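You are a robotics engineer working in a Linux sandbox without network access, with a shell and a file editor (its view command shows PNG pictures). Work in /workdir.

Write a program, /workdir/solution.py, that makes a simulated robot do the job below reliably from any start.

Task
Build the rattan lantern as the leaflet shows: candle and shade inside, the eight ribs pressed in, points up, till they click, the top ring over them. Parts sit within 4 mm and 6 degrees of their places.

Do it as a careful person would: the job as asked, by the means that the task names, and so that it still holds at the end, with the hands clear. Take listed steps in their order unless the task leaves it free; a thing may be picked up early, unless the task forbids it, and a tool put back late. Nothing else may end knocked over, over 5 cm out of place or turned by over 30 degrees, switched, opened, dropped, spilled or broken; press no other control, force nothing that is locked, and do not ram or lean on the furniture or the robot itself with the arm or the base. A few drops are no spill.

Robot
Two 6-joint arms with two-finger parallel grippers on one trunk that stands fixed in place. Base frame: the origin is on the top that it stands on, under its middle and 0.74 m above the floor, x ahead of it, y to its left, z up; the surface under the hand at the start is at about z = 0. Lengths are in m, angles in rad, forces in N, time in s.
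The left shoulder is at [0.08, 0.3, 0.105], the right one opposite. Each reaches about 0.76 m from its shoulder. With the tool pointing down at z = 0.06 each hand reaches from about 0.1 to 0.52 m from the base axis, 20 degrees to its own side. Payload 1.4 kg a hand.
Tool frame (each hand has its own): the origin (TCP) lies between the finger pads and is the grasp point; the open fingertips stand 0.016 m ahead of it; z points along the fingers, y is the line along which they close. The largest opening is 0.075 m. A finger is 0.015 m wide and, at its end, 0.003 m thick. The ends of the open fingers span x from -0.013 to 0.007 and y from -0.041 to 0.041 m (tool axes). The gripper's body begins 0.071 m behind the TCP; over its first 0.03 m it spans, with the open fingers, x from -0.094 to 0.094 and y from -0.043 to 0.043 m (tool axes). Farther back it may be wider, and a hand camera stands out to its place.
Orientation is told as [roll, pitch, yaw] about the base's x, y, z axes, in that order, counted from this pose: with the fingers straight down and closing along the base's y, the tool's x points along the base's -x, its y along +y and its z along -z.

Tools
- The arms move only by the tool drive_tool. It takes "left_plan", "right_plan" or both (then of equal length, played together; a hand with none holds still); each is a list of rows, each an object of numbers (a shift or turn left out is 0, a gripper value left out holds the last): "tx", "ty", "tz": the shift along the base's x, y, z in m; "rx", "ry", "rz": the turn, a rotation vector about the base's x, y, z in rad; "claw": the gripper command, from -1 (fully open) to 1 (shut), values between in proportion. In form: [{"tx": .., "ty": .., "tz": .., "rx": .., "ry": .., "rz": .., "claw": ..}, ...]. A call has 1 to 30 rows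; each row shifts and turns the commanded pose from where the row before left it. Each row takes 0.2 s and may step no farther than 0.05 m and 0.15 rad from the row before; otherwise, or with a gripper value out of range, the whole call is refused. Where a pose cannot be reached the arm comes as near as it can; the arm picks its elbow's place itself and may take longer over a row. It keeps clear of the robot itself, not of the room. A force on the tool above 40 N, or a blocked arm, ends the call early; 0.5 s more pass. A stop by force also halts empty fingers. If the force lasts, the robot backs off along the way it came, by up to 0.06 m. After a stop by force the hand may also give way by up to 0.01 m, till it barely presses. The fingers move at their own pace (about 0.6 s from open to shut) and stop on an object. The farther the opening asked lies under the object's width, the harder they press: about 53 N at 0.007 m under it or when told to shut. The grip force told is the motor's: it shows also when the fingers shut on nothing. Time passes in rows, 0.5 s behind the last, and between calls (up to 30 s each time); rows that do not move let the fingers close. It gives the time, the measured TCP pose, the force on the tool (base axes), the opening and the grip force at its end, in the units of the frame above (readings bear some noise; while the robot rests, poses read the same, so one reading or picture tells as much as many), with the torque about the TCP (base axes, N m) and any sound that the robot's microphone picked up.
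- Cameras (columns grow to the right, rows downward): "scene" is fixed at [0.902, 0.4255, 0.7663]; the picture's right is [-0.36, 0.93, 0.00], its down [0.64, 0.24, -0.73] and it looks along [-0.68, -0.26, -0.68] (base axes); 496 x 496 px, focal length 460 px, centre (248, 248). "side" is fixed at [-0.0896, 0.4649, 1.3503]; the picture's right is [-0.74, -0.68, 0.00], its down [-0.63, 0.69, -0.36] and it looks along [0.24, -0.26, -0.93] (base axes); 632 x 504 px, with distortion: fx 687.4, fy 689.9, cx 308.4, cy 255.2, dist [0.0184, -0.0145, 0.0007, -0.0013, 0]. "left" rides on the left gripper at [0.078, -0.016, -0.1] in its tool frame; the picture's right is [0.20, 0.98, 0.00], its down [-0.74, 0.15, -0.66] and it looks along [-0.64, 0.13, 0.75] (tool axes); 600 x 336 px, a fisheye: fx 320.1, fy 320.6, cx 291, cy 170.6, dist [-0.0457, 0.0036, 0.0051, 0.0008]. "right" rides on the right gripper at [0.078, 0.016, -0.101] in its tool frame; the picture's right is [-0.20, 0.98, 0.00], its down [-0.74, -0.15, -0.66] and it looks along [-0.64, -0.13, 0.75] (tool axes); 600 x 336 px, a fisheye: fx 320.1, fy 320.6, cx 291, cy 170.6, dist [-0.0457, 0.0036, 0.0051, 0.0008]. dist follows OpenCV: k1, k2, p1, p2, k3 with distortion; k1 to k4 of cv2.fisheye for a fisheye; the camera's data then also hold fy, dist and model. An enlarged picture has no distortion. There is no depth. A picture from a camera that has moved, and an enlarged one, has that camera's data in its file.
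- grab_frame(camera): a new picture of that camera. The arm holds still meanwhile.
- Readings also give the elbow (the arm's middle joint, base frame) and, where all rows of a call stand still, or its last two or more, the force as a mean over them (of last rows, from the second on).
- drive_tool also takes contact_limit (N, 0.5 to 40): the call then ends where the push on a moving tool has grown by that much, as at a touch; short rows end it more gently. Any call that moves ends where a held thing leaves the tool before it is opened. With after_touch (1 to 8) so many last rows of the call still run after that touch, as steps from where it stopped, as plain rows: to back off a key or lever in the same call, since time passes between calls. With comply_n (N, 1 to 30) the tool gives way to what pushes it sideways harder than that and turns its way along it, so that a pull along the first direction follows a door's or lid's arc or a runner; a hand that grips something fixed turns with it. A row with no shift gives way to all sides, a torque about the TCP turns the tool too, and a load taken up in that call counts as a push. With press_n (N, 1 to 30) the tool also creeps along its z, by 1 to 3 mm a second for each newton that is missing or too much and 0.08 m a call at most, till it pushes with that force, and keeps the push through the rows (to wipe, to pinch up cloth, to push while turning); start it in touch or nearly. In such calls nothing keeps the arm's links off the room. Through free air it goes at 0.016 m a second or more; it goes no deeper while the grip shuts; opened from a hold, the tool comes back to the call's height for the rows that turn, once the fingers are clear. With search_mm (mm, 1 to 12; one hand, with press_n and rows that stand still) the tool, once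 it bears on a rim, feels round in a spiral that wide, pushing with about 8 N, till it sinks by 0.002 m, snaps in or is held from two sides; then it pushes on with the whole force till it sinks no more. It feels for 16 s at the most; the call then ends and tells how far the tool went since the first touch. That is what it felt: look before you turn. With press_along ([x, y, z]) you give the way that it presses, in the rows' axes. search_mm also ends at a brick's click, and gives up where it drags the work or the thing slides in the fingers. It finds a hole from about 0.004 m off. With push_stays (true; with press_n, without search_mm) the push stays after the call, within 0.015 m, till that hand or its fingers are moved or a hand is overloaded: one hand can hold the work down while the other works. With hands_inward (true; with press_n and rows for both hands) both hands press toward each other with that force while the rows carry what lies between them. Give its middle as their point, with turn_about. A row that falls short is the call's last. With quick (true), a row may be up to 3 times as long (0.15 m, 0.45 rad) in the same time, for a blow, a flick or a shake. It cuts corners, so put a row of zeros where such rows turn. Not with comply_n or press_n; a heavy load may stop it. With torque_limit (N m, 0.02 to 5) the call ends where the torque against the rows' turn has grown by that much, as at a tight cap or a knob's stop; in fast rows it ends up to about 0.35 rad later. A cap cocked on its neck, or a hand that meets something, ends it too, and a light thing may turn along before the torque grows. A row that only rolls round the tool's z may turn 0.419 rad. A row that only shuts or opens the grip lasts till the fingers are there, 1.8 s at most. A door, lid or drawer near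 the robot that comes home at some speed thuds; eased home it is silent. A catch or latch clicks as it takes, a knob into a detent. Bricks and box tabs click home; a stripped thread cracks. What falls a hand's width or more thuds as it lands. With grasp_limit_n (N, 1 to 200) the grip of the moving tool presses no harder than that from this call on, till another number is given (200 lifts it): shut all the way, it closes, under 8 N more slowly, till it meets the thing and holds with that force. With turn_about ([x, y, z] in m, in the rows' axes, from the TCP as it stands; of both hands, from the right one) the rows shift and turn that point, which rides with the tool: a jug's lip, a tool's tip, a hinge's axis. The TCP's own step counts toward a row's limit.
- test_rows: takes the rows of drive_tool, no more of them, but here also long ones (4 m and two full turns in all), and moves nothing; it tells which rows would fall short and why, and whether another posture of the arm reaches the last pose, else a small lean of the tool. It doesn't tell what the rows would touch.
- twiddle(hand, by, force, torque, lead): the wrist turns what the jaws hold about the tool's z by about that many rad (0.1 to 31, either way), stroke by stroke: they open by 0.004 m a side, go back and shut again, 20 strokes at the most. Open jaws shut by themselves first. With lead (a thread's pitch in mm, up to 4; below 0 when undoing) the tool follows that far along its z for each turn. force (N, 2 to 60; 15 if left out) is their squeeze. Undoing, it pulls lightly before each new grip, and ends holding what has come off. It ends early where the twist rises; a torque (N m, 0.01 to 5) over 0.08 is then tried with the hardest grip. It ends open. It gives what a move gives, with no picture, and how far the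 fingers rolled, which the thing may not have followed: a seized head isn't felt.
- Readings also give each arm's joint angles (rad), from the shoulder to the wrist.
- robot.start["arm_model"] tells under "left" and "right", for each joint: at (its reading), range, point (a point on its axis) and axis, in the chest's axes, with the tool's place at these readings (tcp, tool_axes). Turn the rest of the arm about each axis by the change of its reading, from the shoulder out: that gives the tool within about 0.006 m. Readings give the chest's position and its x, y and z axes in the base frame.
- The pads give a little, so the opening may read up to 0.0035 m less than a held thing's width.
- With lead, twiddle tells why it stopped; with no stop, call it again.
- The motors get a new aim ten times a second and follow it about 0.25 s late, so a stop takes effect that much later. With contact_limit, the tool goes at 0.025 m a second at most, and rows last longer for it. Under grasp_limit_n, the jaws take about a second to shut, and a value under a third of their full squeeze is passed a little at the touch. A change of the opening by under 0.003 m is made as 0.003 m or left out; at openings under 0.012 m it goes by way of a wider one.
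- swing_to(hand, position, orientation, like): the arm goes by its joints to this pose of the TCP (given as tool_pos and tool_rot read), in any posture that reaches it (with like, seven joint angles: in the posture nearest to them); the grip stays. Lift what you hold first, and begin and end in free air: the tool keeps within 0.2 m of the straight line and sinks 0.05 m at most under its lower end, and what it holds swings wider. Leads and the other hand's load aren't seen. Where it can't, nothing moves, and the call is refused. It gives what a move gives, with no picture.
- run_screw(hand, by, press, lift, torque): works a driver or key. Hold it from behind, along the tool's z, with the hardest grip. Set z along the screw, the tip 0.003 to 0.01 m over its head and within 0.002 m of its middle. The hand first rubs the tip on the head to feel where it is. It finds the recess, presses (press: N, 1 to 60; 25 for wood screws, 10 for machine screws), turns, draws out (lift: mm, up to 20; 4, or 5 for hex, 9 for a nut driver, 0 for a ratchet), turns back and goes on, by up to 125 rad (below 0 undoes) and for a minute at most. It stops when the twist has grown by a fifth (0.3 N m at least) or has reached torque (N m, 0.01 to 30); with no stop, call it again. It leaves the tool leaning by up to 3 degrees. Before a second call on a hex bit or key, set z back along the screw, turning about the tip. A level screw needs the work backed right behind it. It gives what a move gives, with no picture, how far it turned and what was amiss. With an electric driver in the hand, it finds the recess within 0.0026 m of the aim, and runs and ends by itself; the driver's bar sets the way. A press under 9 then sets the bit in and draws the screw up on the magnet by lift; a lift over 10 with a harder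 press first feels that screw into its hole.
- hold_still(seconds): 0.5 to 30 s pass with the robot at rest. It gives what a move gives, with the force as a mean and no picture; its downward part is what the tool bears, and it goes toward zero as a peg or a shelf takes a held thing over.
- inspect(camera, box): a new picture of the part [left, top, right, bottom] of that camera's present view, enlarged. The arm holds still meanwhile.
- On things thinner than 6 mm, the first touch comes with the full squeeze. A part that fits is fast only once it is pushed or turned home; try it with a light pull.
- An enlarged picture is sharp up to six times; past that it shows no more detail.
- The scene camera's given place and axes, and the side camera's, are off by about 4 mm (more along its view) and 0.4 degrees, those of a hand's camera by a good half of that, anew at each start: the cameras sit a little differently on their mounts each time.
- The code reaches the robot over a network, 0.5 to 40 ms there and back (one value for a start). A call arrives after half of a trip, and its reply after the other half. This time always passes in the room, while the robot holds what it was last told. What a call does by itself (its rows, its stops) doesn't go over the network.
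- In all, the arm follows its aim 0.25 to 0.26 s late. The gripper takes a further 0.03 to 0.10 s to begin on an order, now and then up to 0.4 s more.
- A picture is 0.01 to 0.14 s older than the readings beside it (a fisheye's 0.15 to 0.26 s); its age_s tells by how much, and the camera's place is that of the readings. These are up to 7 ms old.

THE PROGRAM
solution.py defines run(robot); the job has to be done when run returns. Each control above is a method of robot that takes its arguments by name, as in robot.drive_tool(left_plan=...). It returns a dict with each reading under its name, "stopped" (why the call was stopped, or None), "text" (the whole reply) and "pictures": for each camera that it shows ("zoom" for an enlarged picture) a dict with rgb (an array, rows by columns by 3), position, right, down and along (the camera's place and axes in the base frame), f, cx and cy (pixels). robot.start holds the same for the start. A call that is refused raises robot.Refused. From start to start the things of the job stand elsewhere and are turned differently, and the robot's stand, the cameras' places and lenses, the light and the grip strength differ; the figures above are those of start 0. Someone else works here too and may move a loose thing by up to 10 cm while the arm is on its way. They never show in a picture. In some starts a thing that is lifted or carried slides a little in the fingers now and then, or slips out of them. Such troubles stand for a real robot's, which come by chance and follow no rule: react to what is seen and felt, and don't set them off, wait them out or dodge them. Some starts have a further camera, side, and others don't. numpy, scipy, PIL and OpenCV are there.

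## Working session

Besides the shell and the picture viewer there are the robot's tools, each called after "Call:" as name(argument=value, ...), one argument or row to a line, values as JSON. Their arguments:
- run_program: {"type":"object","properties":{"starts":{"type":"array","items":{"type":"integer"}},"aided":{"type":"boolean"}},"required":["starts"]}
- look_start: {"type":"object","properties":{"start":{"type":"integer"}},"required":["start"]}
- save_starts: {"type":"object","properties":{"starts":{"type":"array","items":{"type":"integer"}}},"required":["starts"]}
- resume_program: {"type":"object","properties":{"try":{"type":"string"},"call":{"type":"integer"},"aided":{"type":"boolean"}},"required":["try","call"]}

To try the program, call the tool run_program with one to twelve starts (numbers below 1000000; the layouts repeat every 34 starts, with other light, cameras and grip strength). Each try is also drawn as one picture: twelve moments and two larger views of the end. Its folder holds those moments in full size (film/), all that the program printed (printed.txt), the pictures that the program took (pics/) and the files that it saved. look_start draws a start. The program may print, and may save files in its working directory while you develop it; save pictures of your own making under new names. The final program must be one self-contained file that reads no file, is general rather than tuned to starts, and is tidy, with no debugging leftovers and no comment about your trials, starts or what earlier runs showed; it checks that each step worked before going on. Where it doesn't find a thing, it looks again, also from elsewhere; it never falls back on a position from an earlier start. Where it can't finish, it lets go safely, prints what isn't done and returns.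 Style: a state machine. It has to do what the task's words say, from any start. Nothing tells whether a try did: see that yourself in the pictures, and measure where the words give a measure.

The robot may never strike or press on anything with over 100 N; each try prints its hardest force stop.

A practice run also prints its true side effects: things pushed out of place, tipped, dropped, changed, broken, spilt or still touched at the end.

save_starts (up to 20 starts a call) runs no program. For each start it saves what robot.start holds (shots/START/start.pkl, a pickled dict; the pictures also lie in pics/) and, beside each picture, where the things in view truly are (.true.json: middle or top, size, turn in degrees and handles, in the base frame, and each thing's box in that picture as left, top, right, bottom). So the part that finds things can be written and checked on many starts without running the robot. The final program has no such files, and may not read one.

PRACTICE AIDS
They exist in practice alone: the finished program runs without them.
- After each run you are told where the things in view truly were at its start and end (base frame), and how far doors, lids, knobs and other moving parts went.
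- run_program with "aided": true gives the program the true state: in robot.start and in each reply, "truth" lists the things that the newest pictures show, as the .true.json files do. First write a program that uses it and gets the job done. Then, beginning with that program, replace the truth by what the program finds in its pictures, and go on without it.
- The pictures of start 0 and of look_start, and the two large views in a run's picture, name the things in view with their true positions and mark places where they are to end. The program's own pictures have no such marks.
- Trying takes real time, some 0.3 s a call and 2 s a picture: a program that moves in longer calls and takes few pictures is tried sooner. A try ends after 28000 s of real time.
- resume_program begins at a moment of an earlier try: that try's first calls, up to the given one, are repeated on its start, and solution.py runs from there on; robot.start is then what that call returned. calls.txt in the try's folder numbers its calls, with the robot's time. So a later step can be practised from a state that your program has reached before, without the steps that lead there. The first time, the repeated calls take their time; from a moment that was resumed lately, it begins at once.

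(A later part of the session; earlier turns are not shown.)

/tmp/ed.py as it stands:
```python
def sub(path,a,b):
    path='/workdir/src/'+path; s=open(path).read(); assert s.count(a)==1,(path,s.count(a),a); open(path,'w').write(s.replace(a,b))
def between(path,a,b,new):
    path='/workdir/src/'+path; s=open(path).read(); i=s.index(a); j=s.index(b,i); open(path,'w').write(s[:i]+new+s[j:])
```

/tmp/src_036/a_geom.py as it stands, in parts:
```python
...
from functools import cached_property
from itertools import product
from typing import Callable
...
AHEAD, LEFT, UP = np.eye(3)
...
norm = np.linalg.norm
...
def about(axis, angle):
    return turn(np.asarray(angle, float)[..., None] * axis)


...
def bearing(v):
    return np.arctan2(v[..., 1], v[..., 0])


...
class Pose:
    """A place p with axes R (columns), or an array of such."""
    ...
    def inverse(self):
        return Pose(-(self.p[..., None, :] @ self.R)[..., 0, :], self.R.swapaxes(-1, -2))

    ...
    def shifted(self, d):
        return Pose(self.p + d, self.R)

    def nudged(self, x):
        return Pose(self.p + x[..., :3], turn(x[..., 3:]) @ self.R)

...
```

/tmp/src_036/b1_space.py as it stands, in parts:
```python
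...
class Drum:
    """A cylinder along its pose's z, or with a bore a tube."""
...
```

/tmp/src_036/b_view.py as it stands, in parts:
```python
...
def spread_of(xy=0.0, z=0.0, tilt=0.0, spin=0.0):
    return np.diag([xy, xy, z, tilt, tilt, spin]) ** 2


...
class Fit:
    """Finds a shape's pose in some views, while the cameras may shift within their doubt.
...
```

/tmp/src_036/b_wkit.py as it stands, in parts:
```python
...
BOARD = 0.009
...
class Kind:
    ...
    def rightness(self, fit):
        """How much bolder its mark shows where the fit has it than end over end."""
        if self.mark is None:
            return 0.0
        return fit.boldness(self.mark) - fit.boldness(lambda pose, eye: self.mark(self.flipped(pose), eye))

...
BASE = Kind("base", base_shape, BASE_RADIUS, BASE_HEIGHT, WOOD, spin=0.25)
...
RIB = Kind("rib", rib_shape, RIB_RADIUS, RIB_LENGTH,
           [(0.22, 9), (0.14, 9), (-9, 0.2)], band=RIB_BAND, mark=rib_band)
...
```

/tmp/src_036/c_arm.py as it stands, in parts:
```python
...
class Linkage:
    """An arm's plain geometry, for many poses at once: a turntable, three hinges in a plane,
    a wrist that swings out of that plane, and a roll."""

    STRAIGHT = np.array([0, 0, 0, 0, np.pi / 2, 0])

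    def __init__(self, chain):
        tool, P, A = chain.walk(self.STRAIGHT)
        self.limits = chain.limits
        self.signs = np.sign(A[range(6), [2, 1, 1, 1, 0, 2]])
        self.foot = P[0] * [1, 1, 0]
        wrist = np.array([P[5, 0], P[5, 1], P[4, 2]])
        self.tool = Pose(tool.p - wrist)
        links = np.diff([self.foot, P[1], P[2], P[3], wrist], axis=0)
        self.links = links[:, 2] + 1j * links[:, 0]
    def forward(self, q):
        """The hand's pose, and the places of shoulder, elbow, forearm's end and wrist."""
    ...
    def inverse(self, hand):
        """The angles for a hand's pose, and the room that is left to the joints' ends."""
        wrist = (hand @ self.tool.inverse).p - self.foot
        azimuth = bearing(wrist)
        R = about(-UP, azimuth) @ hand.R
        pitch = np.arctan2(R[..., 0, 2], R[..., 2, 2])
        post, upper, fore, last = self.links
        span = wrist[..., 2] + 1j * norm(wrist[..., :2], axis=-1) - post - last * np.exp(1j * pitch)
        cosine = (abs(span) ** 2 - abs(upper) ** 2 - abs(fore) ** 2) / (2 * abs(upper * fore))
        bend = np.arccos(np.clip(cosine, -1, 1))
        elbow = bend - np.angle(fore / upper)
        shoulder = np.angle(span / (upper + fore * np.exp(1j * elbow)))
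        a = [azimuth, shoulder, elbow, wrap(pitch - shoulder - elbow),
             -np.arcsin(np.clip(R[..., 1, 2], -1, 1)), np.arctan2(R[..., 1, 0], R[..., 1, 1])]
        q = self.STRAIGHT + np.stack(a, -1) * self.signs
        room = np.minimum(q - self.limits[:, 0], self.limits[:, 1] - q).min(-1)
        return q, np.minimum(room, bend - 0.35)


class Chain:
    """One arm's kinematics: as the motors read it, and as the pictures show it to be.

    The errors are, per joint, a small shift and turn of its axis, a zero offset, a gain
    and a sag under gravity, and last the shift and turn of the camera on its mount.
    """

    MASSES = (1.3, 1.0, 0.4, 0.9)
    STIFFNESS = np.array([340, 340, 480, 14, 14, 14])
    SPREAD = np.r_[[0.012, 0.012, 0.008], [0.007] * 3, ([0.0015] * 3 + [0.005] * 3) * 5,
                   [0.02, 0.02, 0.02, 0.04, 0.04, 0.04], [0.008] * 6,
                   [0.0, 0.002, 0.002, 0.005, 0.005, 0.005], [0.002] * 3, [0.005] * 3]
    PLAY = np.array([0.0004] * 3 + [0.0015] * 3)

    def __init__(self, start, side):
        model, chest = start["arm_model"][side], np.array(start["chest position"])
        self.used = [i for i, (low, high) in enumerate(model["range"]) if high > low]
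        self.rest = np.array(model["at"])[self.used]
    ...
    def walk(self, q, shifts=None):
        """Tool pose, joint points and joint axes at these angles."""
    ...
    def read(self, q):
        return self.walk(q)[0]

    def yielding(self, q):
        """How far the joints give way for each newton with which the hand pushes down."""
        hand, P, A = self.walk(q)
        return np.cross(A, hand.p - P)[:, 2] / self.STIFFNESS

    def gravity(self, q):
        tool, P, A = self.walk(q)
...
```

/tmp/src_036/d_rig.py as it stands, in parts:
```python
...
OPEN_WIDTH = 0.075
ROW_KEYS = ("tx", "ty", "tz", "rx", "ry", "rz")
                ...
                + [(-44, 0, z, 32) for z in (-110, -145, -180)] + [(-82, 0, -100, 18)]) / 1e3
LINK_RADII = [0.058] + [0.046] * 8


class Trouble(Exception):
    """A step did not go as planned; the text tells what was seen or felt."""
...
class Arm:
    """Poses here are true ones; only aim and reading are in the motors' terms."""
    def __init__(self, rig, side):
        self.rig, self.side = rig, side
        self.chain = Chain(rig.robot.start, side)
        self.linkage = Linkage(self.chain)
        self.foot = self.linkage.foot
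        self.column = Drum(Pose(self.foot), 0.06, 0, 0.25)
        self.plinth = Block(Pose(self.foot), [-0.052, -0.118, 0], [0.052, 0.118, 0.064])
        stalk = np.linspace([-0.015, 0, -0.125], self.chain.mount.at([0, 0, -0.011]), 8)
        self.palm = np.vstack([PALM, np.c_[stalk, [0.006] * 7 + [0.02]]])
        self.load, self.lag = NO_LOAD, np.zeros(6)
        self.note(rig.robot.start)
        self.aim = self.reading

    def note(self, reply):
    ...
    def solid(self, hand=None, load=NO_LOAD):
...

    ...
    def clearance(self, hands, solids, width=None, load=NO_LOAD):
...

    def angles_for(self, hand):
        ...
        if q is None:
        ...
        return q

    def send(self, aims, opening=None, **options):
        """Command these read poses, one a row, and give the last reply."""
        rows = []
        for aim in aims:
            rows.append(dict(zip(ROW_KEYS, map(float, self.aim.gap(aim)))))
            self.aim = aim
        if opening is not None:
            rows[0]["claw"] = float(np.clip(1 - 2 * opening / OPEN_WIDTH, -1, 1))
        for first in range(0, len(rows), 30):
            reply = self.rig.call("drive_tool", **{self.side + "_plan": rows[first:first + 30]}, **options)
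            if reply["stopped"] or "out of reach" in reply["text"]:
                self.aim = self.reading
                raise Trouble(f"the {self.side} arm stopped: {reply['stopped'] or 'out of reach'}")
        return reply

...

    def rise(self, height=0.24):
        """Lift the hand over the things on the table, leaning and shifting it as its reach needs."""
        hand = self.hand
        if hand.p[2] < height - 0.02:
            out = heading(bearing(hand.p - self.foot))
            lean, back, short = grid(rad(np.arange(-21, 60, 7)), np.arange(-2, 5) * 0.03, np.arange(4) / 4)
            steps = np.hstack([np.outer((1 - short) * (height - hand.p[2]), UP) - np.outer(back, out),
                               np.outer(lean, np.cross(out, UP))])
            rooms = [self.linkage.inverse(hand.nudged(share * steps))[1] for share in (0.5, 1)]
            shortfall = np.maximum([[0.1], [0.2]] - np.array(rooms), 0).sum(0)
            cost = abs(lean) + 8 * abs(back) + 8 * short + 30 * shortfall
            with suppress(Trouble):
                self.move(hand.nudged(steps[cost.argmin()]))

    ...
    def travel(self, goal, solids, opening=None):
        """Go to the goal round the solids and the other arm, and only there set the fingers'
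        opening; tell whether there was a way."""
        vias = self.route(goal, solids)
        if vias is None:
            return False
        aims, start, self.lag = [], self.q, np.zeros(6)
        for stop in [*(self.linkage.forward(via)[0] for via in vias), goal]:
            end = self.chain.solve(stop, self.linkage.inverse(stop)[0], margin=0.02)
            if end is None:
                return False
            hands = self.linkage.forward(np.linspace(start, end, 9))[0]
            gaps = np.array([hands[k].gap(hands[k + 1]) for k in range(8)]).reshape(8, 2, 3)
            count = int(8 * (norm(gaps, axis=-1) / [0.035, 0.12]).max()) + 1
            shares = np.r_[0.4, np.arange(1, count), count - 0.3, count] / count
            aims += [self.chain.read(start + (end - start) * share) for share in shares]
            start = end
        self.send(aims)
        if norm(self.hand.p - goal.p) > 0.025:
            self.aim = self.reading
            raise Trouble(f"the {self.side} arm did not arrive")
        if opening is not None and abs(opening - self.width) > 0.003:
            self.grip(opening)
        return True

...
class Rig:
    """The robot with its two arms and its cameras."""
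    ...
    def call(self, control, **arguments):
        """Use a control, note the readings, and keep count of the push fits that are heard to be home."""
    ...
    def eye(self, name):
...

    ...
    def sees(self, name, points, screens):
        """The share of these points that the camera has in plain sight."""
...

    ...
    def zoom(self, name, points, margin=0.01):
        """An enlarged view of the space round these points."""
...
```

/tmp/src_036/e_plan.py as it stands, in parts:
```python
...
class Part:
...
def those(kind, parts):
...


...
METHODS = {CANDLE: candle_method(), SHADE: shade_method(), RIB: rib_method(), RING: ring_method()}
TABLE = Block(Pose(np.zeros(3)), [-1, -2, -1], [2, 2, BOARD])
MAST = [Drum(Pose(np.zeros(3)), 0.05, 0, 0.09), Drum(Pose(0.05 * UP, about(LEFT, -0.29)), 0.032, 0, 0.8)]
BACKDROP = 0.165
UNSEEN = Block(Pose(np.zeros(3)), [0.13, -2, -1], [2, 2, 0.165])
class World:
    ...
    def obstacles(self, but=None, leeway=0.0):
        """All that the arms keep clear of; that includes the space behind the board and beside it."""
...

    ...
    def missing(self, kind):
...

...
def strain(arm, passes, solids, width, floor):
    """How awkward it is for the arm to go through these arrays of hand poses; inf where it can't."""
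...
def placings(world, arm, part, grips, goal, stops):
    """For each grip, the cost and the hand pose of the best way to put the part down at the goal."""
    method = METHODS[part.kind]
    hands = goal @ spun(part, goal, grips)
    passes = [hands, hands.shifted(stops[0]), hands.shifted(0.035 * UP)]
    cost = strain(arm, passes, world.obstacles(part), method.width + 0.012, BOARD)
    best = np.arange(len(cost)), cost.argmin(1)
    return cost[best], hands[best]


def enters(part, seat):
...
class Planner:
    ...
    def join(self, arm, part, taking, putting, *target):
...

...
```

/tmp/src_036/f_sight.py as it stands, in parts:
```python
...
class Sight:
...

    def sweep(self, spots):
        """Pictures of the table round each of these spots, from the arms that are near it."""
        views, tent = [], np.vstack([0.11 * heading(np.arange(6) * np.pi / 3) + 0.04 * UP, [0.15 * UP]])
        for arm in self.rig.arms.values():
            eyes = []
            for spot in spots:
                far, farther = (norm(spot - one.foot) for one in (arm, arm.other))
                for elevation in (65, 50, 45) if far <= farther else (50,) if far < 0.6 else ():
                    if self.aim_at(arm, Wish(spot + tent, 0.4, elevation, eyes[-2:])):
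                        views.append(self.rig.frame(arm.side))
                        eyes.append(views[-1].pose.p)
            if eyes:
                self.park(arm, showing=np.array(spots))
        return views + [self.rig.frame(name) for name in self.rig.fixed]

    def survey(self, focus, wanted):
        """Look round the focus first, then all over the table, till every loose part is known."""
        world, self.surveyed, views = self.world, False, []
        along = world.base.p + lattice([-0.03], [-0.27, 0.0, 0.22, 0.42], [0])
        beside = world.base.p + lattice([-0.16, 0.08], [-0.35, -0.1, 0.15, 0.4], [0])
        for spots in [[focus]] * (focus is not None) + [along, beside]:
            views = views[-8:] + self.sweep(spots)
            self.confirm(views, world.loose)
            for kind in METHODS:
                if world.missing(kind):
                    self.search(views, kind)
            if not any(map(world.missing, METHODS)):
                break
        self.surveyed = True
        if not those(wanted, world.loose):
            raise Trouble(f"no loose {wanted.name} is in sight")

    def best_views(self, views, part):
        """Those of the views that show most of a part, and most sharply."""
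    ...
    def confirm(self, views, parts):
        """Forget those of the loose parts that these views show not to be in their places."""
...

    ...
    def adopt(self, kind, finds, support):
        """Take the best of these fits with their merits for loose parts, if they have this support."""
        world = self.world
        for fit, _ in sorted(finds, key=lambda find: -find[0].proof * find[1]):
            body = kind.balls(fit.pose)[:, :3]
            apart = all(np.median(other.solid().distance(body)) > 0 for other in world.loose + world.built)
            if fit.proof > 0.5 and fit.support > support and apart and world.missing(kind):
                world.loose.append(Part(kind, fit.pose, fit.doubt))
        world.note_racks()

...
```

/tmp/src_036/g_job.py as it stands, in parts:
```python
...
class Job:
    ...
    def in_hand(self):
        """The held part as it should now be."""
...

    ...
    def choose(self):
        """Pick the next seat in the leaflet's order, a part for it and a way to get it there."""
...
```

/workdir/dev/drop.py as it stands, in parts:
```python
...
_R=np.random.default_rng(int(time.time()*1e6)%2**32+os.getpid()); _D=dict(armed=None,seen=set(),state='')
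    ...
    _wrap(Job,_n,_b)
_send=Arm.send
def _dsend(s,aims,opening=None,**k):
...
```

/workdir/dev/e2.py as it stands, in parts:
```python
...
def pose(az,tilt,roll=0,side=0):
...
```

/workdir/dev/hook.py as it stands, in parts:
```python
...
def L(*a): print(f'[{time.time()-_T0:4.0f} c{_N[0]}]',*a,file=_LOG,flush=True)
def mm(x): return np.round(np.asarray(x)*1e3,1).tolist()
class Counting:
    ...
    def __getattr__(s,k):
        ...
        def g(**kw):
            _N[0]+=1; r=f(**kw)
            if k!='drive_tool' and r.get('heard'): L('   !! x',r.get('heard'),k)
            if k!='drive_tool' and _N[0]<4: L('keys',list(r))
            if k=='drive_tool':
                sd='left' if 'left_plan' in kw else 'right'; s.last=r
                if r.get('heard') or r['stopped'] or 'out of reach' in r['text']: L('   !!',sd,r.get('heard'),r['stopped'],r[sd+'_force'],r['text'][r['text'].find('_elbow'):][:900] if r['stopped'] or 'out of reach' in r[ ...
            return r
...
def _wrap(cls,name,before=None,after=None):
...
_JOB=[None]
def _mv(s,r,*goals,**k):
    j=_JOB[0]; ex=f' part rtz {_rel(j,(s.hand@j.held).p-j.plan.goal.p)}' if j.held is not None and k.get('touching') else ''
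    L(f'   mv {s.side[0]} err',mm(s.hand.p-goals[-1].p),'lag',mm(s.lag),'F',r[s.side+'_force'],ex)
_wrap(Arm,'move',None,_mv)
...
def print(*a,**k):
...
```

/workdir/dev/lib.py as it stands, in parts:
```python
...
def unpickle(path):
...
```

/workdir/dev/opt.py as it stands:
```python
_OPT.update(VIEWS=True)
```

```bash
cd /workdir && python3 - <<'EOF'
exec(open('/tmp/ed.py').read())
# yielding moves to the linkage
sub('c_arm.py','''    def yielding(self, q):
        """How far the joints give way for each newton with which the hand pushes down."""
        hand, P, A = self.walk(q)
        return np.cross(A, hand.p - P)[:, 2] / self.STIFFNESS

''','')
sub('c_arm.py',"    STIFFNESS = np.array([340, 340, 480, 14, 14, 14])\n","")
sub('c_arm.py',"    STRAIGHT = np.array([0, 0, 0, 0, np.pi / 2, 0])\n","    STRAIGHT = np.array([0, 0, 0, 0, np.pi / 2, 0])\n    STIFFNESS = np.array([340, 340, 480, 14, 14, 14])\n")
sub('c_arm.py','''        return q, np.minimum(room, bend - 0.35)
''','''        return q, np.minimum(room, bend - 0.35)

    def yielding(self, q):
        """How far the joints give way for each newton with which the hand pushes down."""
        up, down = (self.forward(q[..., None, :] + nudge * np.eye(6))[0].p[..., 2] for nudge in (0.01, -0.01))
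        return (up - down) / 0.02 / self.STIFFNESS
''')
between('d_rig.py','    def send(self','    def rise(self','''    def send(self, aims, opening=None, step=0.045, **options):
        """Command these read poses in rows no longer than the step, once they have proved to be in reach."""
        poses = [self.aim]
        for aim in aims:
            start, gap = poses[-1], poses[-1].gap(aim)
            count = int(max(norm(gap[:3]) / step, norm(gap[3:]) / min(0.145, 6 * step))) + 1
            poses += [start.nudged(gap * k / count) for k in range(1, count + 1)]
        rows = [dict(zip(ROW_KEYS, map(float, a.gap(b)))) for a, b in zip(poses, poses[1:])]
        if opening is not None:
            rows[0]["claw"] = float(np.clip(1 - 2 * opening / OPEN_WIDTH, -1, 1))
        for first in range(0, len(rows), 30):
            plan = {self.side + "_plan": rows[first:first + 30]}
            if opening is None and "fall short" in self.rig.call("test_rows", **plan)["text"]:
                raise Trouble(f"a move is out of the {self.side} arm's reach")
            reply = self.rig.call("drive_tool", **plan, **options)
            self.aim = self.reading if reply["stopped"] else poses[min(first + 30, len(rows))]
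            if reply["stopped"]:
                raise Trouble(f"the {self.side} arm {reply['stopped']}")

    def grip(self, opening):
        self.send([self.aim], opening)

    def move(self, *goals, step=0.02, touching=False):
        """Go in straight lines through these poses; in free air, learn how far the joints lag."""
        angles = [self.angles_for(goal) for goal in goals]
        self.send([self.chain.read(q + self.lag) for q in angles], step=step)
        if not touching:
            self.lag = np.clip(self.lag + 0.7 * (angles[-1] - self.q), -0.04, 0.04)

    def press(self, goal, forces, done):
        """Push straight down toward the goal, harder step by step till done() holds, and ease off."""
        bias = self.lag
        with suppress(Trouble):
            for k, force in enumerate(takewhile(lambda _: not done(), forces)):
                q = self.angles_for(goal.shifted(UP * min(0, self.hand.p[2] - goal.p[2])))
                if k > 0:
                    bias = bias + 0.7 * (q - self.q)
                aim = self.chain.read(q + bias - force * self.linkage.yielding(self.q))
                self.send([self.aim.nudged(self.aim.gap(aim) / 2), aim])
        self.move(goal.shifted(UP * (self.hand.p[2] - goal.p[2])), step=0.01, touching=True)

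    def can_press(self, hands, force):
        """For each hand pose, whether the pose to be commanded for this push is clear of the robot."""
        q = self.linkage.inverse(hands)[0]
        aims = self.linkage.forward(q - force * self.linkage.yielding(q))[0]
        return (self.linkage.inverse(aims)[1] > 0.02) & (self.clearance(aims, MAST) > 0.005)

    def touch_down(self):
        """Lower the hand till it or its load meets something."""
        with suppress(Trouble):
            for _ in range(8):
                self.send([self.aim.shifted(-0.04 * UP)], step=0.01, contact_limit=8)

''')
sub('d_rig.py','''            self.aim = self.reading
            raise Trouble(f"the {self.side} arm did not arrive")''','''            raise Trouble(f"the {self.side} arm did not arrive")''')
sub('a_geom.py','from itertools import product','from itertools import product, takewhile')
M="MAST = [Drum(Pose(np.zeros(3)), 0.05, 0, 0.09), Drum(Pose(0.05 * UP, about(LEFT, -0.29)), 0.032, 0, 0.8)]\n"
sub('e_plan.py',M,'')
sub('d_rig.py',"LINK_RADII = [0.058] + [0.046] * 8\n","LINK_RADII = [0.058] + [0.046] * 8\n"+M)
sub('e_plan.py','''    cost = strain(arm, passes, world.obstacles(part), method.width + 0.012, BOARD)
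''','''    cost = strain(arm, passes, world.obstacles(part), method.width + 0.012, BOARD)
    if part.kind is RIB and goal.tilt < 1:
        able = np.isfinite(cost)
        cost[able] += 1.5 * sum(~arm.can_press(hands[able], force) for force in (17, 23))
''')
sub('f_sight.py','''        """Take the best of these fits with their merits for loose parts, if they have this support."""
        world = self.world
''','''        """Take the best of these fits with their merits for loose parts, if they have this support.

        Any long brown edge is much like a fallen rib, so that has to show its band too.
        """
        world = self.world
''')
sub('f_sight.py','''            if fit.proof > 0.5 and fit.support > support and apart and world.missing(kind):
''','''            marked = kind is not RIB or fit.pose.tilt < 0.5 or kind.rightness(fit) > 0.19
            if fit.proof > 0.5 and fit.support > support and apart and marked and world.missing(kind):
''')
EOF
grep -n "def boldness" -A16 src/b_view.py; grep -n "\.move(.*)\[\|= .*\.move(\|= .*\.send(" src/*.py dev/hook.py; cat > dev/t38.py <<'EOF'
exec(open('/workdir/dev/lib.py').read())
import glob
for d in sys.argv[1:]:
  print(d,end=' ')
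  for p in sorted(glob.glob(d+'/st_*_choose.pkl'),key=lambda p:int(p.split('_')[-2])):
    job,n,_=unpickle(p); w=job.world
    if not w.open_seats or w.open_seats[0].kind is not RIB or not those(RIB,w.loose): continue
    import builtins
    t=time.time()
    try: job.choose()
    except Trouble as e: print('T',end=' '); continue
    pl=job.plan; h=pl.goal@pl.grip
    print(f'{pl.arm.side[0]}{np.degrees(bearing(pl.goal.p-w.base.p)):.0f}/{180-np.degrees(pl.grip.tilt):.0f} c{pl.cost:.1f}',''.join('yn'[1-int(pl.arm.can_press(h[None],F)[0])] for F in (17,23,27)) if pl.seat else 'aside',end=' | ',flush=True)
  print()
EOF
python3 dev/t38.py runs/038_start1078 runs/038_start1111 runs/028_start94 runs/028_start96 runs/028_start97 runs/028_start80 runs/028_start87 2>&1 | tail -20; ls runs | grep -E "^02[6-9]" | tr '\n' ' '
```

```text
339:    def boldness(self, mark):
340-        """How strongly a mark on the shape stands out; middling where it is out of sight."""
341-        contrasts = [trace.offsets(0.002)[1] for trace in self.traces(mark)]
342-        return np.clip(np.concatenate([[0.25] * 3, *contrasts]), 0, 1).mean()
343-
344-    def sighting(self):
345-        """What the only view alone says of its camera: a pose and its information."""
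346-        H, back = self.H[6:, 6:], np.linalg.inv(self.roots[1])
347-        u = np.linalg.solve(H + 1e-3 * np.eye(6), self.b[6:])
348-        return self.views[0].pose.nudged(self.roots[1] @ u), back.T @ H @ back
349-
350-
src/g_job.py:149:        arm.move(raised[np.argmax(arm.linkage.inverse(raised)[1] > [0.05, 0.05, 0.05, -9])], step=0.015)
runs/038_start1078 r90/59 c1.2 yyy | r45/59 c1.1 yyy | l0/52 c1.1 yyy | r135/52 c1.8 yyy | l-45/52 c1.1 yyy | l-180/45 c1.9 yyy | l-90/52 c1.6 yyy | r-135/45 c2.2 yyy | 
runs/038_start1111 r90/59 c1.2 yyy | r45/59 c1.1 yyy | r135/52 c1.8 yyy | l-0/52 c1.1 yyy | l-45/52 c1.1 yyy | l180/45 c2.1 yyy | l-90/59 c1.7 yyy | r-92/65 c4.5 aside | l122/115 c7.8 aside | r-135/55 c2.1 yyy | r-135/55 c5.3 yyy | 
runs/028_start94 r90/59 c1.2 yyy | r90/52 c1.2 yyy | r45/52 c1.5 yyy | l0/52 c1.2 yyy | r135/52 c1.8 yyy | l-45/52 c1.1 yyy | l-90/38 c1.7 yyy | l-180/55 c2.5 yyy | 
runs/028_start96 
runs/028_start97 l0/52 c1.3 yyy | l0/52 c1.3 yyy | l135/55 c1.7 yyy | r90/38 c1.4 yyy | r45/45 c1.1 yyy | r-45/66 c2.4 yyy | r-180/45 c2.1 yyy | r-135/45 c1.8 yyy | 
runs/028_start80 
runs/028_start87 r90/52 c1.2 yyy | r45/52 c1.1 yyy | r135/52 c1.7 yyy | l-0/52 c1.3 yyy | l-45/52 c1.1 yyy | r180/45 c2.2 yyy | l-90/59 c1.6 yyy | r-135/38 c2.0 yyy | 
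026_start68 026_start69 026_start71 026_start76 026_start80 026_start96 027_start69 028_start110 028_start69 028_start77 028_start83 028_start86 028_start87 028_start94 028_start97 029_start137 029_start139 029_start141 029_start142 029_start143 029_start144 029_start146 029_start147 
```

```bash
cd /workdir && python3 - <<'EOF'
exec(open('/tmp/ed.py').read())
sub('d_rig.py','''            self.aim = self.reading if reply["stopped"] else poses[min(first + 30, len(rows))]
            if reply["stopped"]:
                raise Trouble(f"the {self.side} arm {reply['stopped']}")
''','''            self.aim = poses[min(first + 30, len(rows))]
            if reply["stopped"] or "out of reach" in reply["text"]:
                self.aim = self.reading
                raise Trouble(f"the {self.side} arm {reply['stopped'] or 'fell short'}")
''')
sub('f_sight.py','''    def sweep(self, spots):''','''    def follow_base(self, views):
        """If the lantern shows to have been pushed aside, move it in the world too."""
        world, rig = self.world, self.rig
        rims = BASE.rims(world.base)
        zooms = [rig.zoom(name, rims, 0.03) for name in rig.fixed if rig.sees(name, rims, []) > 0.5]
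        views = self.best_views(views + zooms, Part(BASE, world.base))
        screens = [part.solid(-0.001) for part in world.built + world.loose]
        fit = Fit(views, world.shape, world.base, spread_of(0.012, 0.001, 0.005, 0.04), screens, grain=0.003)
        if fit.support > 0.5 and norm(fit.pose.p - world.base.p) > 0.005:
            for part in world.built + world.open_seats:
                part.pose = fit.pose @ world.base.inverse @ part.pose
            world.base = fit.pose

    def sweep(self, spots):''')
sub('f_sight.py','''            self.confirm(views, world.loose)
            for kind in METHODS:''','''            if spots[0] is focus:
                self.follow_base(views)
            self.confirm(views, world.loose)
            for kind in METHODS:''')
import re
h=open('dev/hook.py').read()
h=h.replace("'F',r[s.side+'_force'],ex)","'F',s.rig.robot.last[s.side+'_force'],ex)")
h=h.replace("            if k!='drive_tool' and _N[0]<4: L('keys',list(r))\n","            if k=='test_rows' and 'fall short' in r['text']: L('   !! t short',r['text'][:250])\n")
h+="_wrap(Sight,'follow_base',None,lambda s,r,v: L('  base now',mm(s.world.base.p)))\n"
open('dev/hook.py','w').write(h)
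d=open('dev/drop.py').read()
d=d[:d.index('_send=Arm.send')]+'''_call=Rig.call
def _dcall(s,control,**k):
    j=_JOB[0]
    if control=='drive_tool' and _D['armed']==_D['state'] and j.held is not None and len(k.get(j.plan.arm.side+'_plan',[]))>4:
        arm=j.plan.arm; rows=k[arm.side+'_plan']; N=len(rows)
        _D['armed']=None; n=min(max(int(N*_R.uniform(*_OPT.get('WHEN',(0.3,1.05)))),1),N); rows=rows[:n]
        for row in rows: arm.aim=arm.aim.nudged(np.array([row[x] for x in ROW_KEYS]))
        rows[-1]['claw']=float(np.clip(1-2*(arm.width+0.012)/OPEN_WIDTH,-1,1))
        r=_call(s,control,**{arm.side+'_plan':rows}); p=j.in_hand().pose
        if r['stopped']: arm.aim=arm.reading
        print('DROP',j.plan.part.kind.name,_D['state'],n,N,np.round((p.p-j.world.base.p)*1e3).tolist())
        arm.grip(0); raise Trouble('dropped')
    return _call(s,control,**k)
Rig.call=_dcall
'''
open('dev/drop.py','w').write(d)
EOF
grep -n "def spread_of" -A8 src/a_geom.py; sed -n '/^class Fit/,/def boldness/p' src/b_view.py; ls runs/038_start1111/st_*survey*
```

```text
class Fit:
    """Finds a shape's pose in some views, while the cameras may shift within their doubt.

    shape(pose, eye) lists the edges that an eye at that place sees. The arms and the solids
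    may hide some of them; where the twins of the shape show, the pictures are ignored.
    """

    def __init__(self, views, shape, pose, doubt, solids=(), twins=(), grain=0.003):
        self.views, self.shape, self.solids, self.guess = views, shape, list(solids), pose
        self.masks = [view.free_of(twins, 4) if twins else None for view in views]
        self.roots = [root_of(doubt)] + [root_of(view.doubt) for view in views]
        self.u = np.zeros(6 * len(self.roots))
        self.search(grain)
        for width in (0.7, 0.4, 0.25, 0.2):
            self.refine(width * grain)
        self.pose = self.poses()[0]

    def poses(self):
        guesses = [self.guess] + [view.pose for view in self.views]
        return [guess.nudged(root @ u)
                for guess, root, u in zip(guesses, self.roots, self.u.reshape(-1, 6))]

    def traces(self, shape=None):
        pose, *eyes = self.poses()
        found = []
        for k, (view, eye, mask) in enumerate(zip(self.views, eyes, self.masks)):
            edges = (shape or self.shape)(pose, eye.p)
            points = np.vstack([edge.points for edge in edges])
            uv = view.project(points, eye)
            visible = view.lens.inside(uv) & ~hidden_by(view.arms + self.solids, points, eye.p)
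            if mask is not None:
                visible &= sample(mask, uv) > 0.5
            for edge, keep in zip(edges, np.split(visible, np.cumsum([len(e.points) for e in edges]))):
                if keep.sum() < 3:
                    continue
                edge = edge.only(keep)
                motion = np.dstack([lever_of(edge.points, pose.p) @ self.roots[0],
                                    -lever_of(edge.points, eye.p) @ self.roots[k + 1]])
                found.append(Trace(k, view, edge, eye, motion, mask))
        return found

    def search(self, grain):
        """Draw many poses, keep those that the edges favour, and narrow down on them."""
        random, size = np.random.default_rng(0), len(self.u)
        tries = min(len(self.views), 5)
        best, firmness, count = self.u[None], 0.7 * np.eye(size), 3000
        for blur, kept in ((1.0, 60), (0.7, 30), (0.5, 15), (0.35, 8), (0.25, 1)):
            traces = self.traces()
            if not traces:
                return
            # Each pose is tried with several shifts of each camera, and keeps the best of them.
            noise = random.standard_normal((int(count / tries ** 0.7), size))
            cloud = best[np.arange(len(noise)) % len(best)] + noise @ root_of(np.linalg.inv(firmness)).T
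            cloud = np.tile(np.vstack([best, cloud]), (tries, 1, 1))
            wobble = root_of(np.linalg.inv(firmness[6:, 6:]))
            cloud[1:, :, 6:] += random.standard_normal(cloud[1:, :, 6:].shape) @ wobble.T
            cloud = cloud.reshape(tries, -1, len(self.roots), 6)
            merits = -0.002 * (cloud ** 2).sum(-1) / np.r_[1, [len(self.views)] * len(self.views)]
            points = sum(len(trace.uv) for trace in traces)
            for t in traces:
                steps = (cloud - self.u.reshape(-1, 6))[:, :, [0, t.index + 1]].reshape(-1, 12)
                merits[..., t.index + 1] += t.scores(steps, blur * grain).reshape(tries, -1) / points
            cloud = np.take_along_axis(cloud, merits.argmax(0)[None, ..., None], 0).reshape(-1, size)
            best, count = cloud[np.argsort(-merits.max(0).sum(-1))[:kept]], 900
            self.u = best[0]
            across = np.vstack([trace.rows(size) for trace in traces])
            firmness = across.T @ across / points / (0.35 * blur * grain) ** 2 + 4 * np.eye(size)

    def refine(self, width):
        traces, size = self.traces(), len(self.u)
        self.H, self.b = np.zeros((size, size)), np.zeros(size)
        self.seen, self.expected = np.zeros((2, len(self.views)))
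        if traces:
            rows, offsets, weights, widths, owner = [], [], [], [], []
            for t in traces:
                offset, contrast = t.offsets(width)
                slack = np.hypot(t.edge.slack, 0.5 / t.scale)
                rows.append(t.rows(size))
                offsets.append(offset)
                clear = np.clip(contrast / 0.05 - 1, 0, 1)
                weights.append([clear, clear * min(1, 8 / len(offset)) / slack ** 2])
                widths.append(np.full(len(offset), max(width / 2, slack)))
                owner.append(np.full(len(offset), t.index))
            rows, offsets, widths, owner = map(np.concatenate, (rows, offsets, widths, owner))
            clear, weights = np.concatenate(weights, axis=1)
            step = np.zeros(size)
            for _ in range(4):
                misfit = (offsets - rows @ step) / widths
                w = weights / (1 + misfit ** 2) ** 2
                self.H, pull = (rows.T * w) @ rows, (rows.T * w) @ offsets
                step = np.linalg.solve(self.H + np.eye(size), pull - self.u)
            self.b = pull + self.H @ self.u
            self.u = self.u + step
            seen = clear * (np.abs(misfit) < 1.5)
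            self.seen, self.expected = (np.bincount(owner, w, len(self.views)) for w in (seen, None))
        firmness = self.H + np.eye(size)
        self.doubt = self.roots[0] @ np.linalg.inv(firmness)[:6, :6] @ self.roots[0].T
        self.eye_doubts = [root @ np.linalg.inv(firmness[k:k + 6, k:k + 6]) @ root.T
                           for k, root in zip(range(6, size, 6), self.roots[1:])]
        self.support = self.seen.sum() / max(self.expected.sum(), 30)
        self.supports = np.sort(self.seen / np.maximum(self.expected, 30))[::-1]

    @property
    def proof(self):
        """The share of the outline that shows in the three best views."""
        return self.supports[:3].sum() / 3

    def boldness(self, mark):
runs/038_start1111/st_28_survey.pkl
runs/038_start1111/st_382_survey.pkl
runs/038_start1111/st_399_survey.pkl
runs/038_start1111/st_670_survey.pkl
```

```bash
cd /workdir && python3 - <<'EOF'
exec(open('/tmp/ed.py').read())
sub('f_sight.py',"            if spots[0] is focus:\n","            if focus is not None:\n")
EOF
echo "_OPT.update(RESUME='/workdir/runs/038_start1111/st_382_survey.pkl')" > dev/opt.py; ./build.sh dev/hook.py; awk 'length>109' src/*.py
```

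```text
        up, down = (self.forward(q[..., None, :] + nudge * np.eye(6))[0].p[..., 2] for nudge in (0.01, -0.01))
```

Call:
resume_program(
  try="038_start1111",
  call=382,
)

```text
start 1111: the program ran to its end; ended at 792 s after 153 calls; force stops 0; side effects: none; picture: runs/039_start1111/film.png
truly, at the start (base frame, m): battery candle middle [0.241, 0.353, 0.047], turned 81.0 degrees; woven shade middle [0.306, 0.514, 0.062], turned -141.0 degrees; top ring middle [0.395, 0.345, 0.017], turned -90.0 degrees; cane rib middle [0.285, -0.04, 0.084], turned -90.0 degrees; cane rib middle [0.285, -0.095, 0.084], turned -90.0 degrees; cane rib middle [0.285, -0.15, 0.084], turned -90.0 degrees; cane rib middle [0.285, -0.205, 0.084], turned -90.0 degrees; cane rib middle [0.37, -0.04, 0.084], turned -90.0 degrees; cane rib middle [0.37, -0.095, 0.084], turned -90.0 degrees; cane rib middle [0.37, -0.15, 0.084], turned -90.0 degrees; cane rib middle [0.37, -0.205, 0.084], turned -90.0 degrees; lantern base middle [0.32, 0.15, 0.024], turned -90.0 degrees; lantern work board middle [0.34, 0.15, 0.018], turned -90.0 degrees; leaflet middle [0.616, 0.114, 0.133], turned -88.0 degrees; teal work t-shirt middle [0.466, 0.698, 0.046], its own corners (two of the hem, then the upper outer ends) [[0.509, 0.797, 0.002], [0.49, 0.765, 0.002], [0.426, 0.795, 0.031], [0.44, 0.794, 0.004]], the middle of its top edge [0.445, 0.64, 0.079], 12% lying open
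truly, at the end (base frame, m): battery candle middle [0.306, 0.145, 0.069], turned 0.0 degrees; woven shade middle [0.306, 0.144, 0.084], turned 149.0 degrees; top ring middle [0.305, 0.145, 0.144], turned -136.0 degrees; cane rib middle [0.361, 0.144, 0.092], turned -31.0 degrees; cane rib middle [0.344, 0.104, 0.092], turned -71.0 degrees; cane rib middle [0.248, 0.146, 0.092], turned -32.0 degrees; cane rib middle [0.304, 0.088, 0.092], turned -69.0 degrees; cane rib middle [0.265, 0.186, 0.092], turned -85.0 degrees; cane rib middle [0.264, 0.105, 0.092], turned -84.0 degrees; cane rib middle [0.345, 0.184, 0.092], turned -73.0 degrees; cane rib middle [0.305, 0.202, 0.092], turned -19.0 degrees; lantern base middle [0.304, 0.145, 0.024], turned -91.0 degrees; lantern work board middle [0.324, 0.145, 0.018], turned -92.0 degrees; teal work t-shirt middle [0.466, 0.698, 0.046], its own corners (two of the hem, then the upper outer ends) [[0.509, 0.797, 0.002], [0.49, 0.765, 0.002], [0.426, 0.795, 0.031], [0.44, 0.794, 0.004]], the middle of its top edge [0.445, 0.64, 0.079], 12% lying open
approach: the rib is not where it was seen
All parts are in their places; 8 of 8 ribs were heard to click.
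452 s, 535 calls
```

```bash
cd /workdir && python3 dev/brief.py runs/039_start1111; grep -B1 "base now" runs/039_start1111/log.txt | cut -c1-220; python3 - <<'EOF'
exec(open('/tmp/ed.py').read())
sub('c_arm.py','''        up, down = (self.forward(q[..., None, :] + nudge * np.eye(6))[0].p[..., 2] for nudge in (0.01, -0.01))
        return (up - down) / 0.02 / self.STIFFNESS
''','''        up, down = (self.forward(q[..., None, :] + nudge * np.eye(6))[0] for nudge in (0.01, -0.01))
        return (up.p - down.p)[..., 2] / 0.02 / self.STIFFNESS
''')
EOF
echo "_OPT.update(VIEWS=True)" > dev/opt.py; ./build.sh dev/hook.py
```

```text
== runs/039_start1111
 SURVEY
c398 c7.1 l ln115 h-114 ASIDE rib **c401 approach: the rib is not where it was seen** SURVEY
c428 c2.1 r ln45 h-136 rib r6 r3 r2 r1 m-0.8,-0.7 m0.2,-0.6 INS <snap 13.3>
c470 c0.9 l ln30 h-180 ring r10 r2 r1 r0 m-0.5,-1.7 m-1.5,-0.9 m-1.2,-1.4 m-0.9,-1.5 INS **c535 All parts are in their places; 8 of 8 ribs were heard to click.** **c535 452 s, 535 calls**
[ 317 c398]    f1 shape 0.71 sc65/82 sc55/82 si52/79 at [304.0, 144.6, 9.1] d [-15.5, -5.6, 0.1] tilt [-0.0, -0.0] sd [0.5, 0.3, 0.8, 3.5]
[ 318 c398]   base now [304.0, 144.6, 9.1]
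--
[ 347 c428]    f6 shape 0.66 sc166/218 sc129/218 ri127/212 le59/85 si56/79 at [303.8, 144.5, 8.8] d [-0.1, -0.1, -0.2] tilt [0.0, 0.1] sd [0.4, 0.3, 0.7, 2.5]
[ 348 c428]   base now [304.0, 144.6, 9.1]
```

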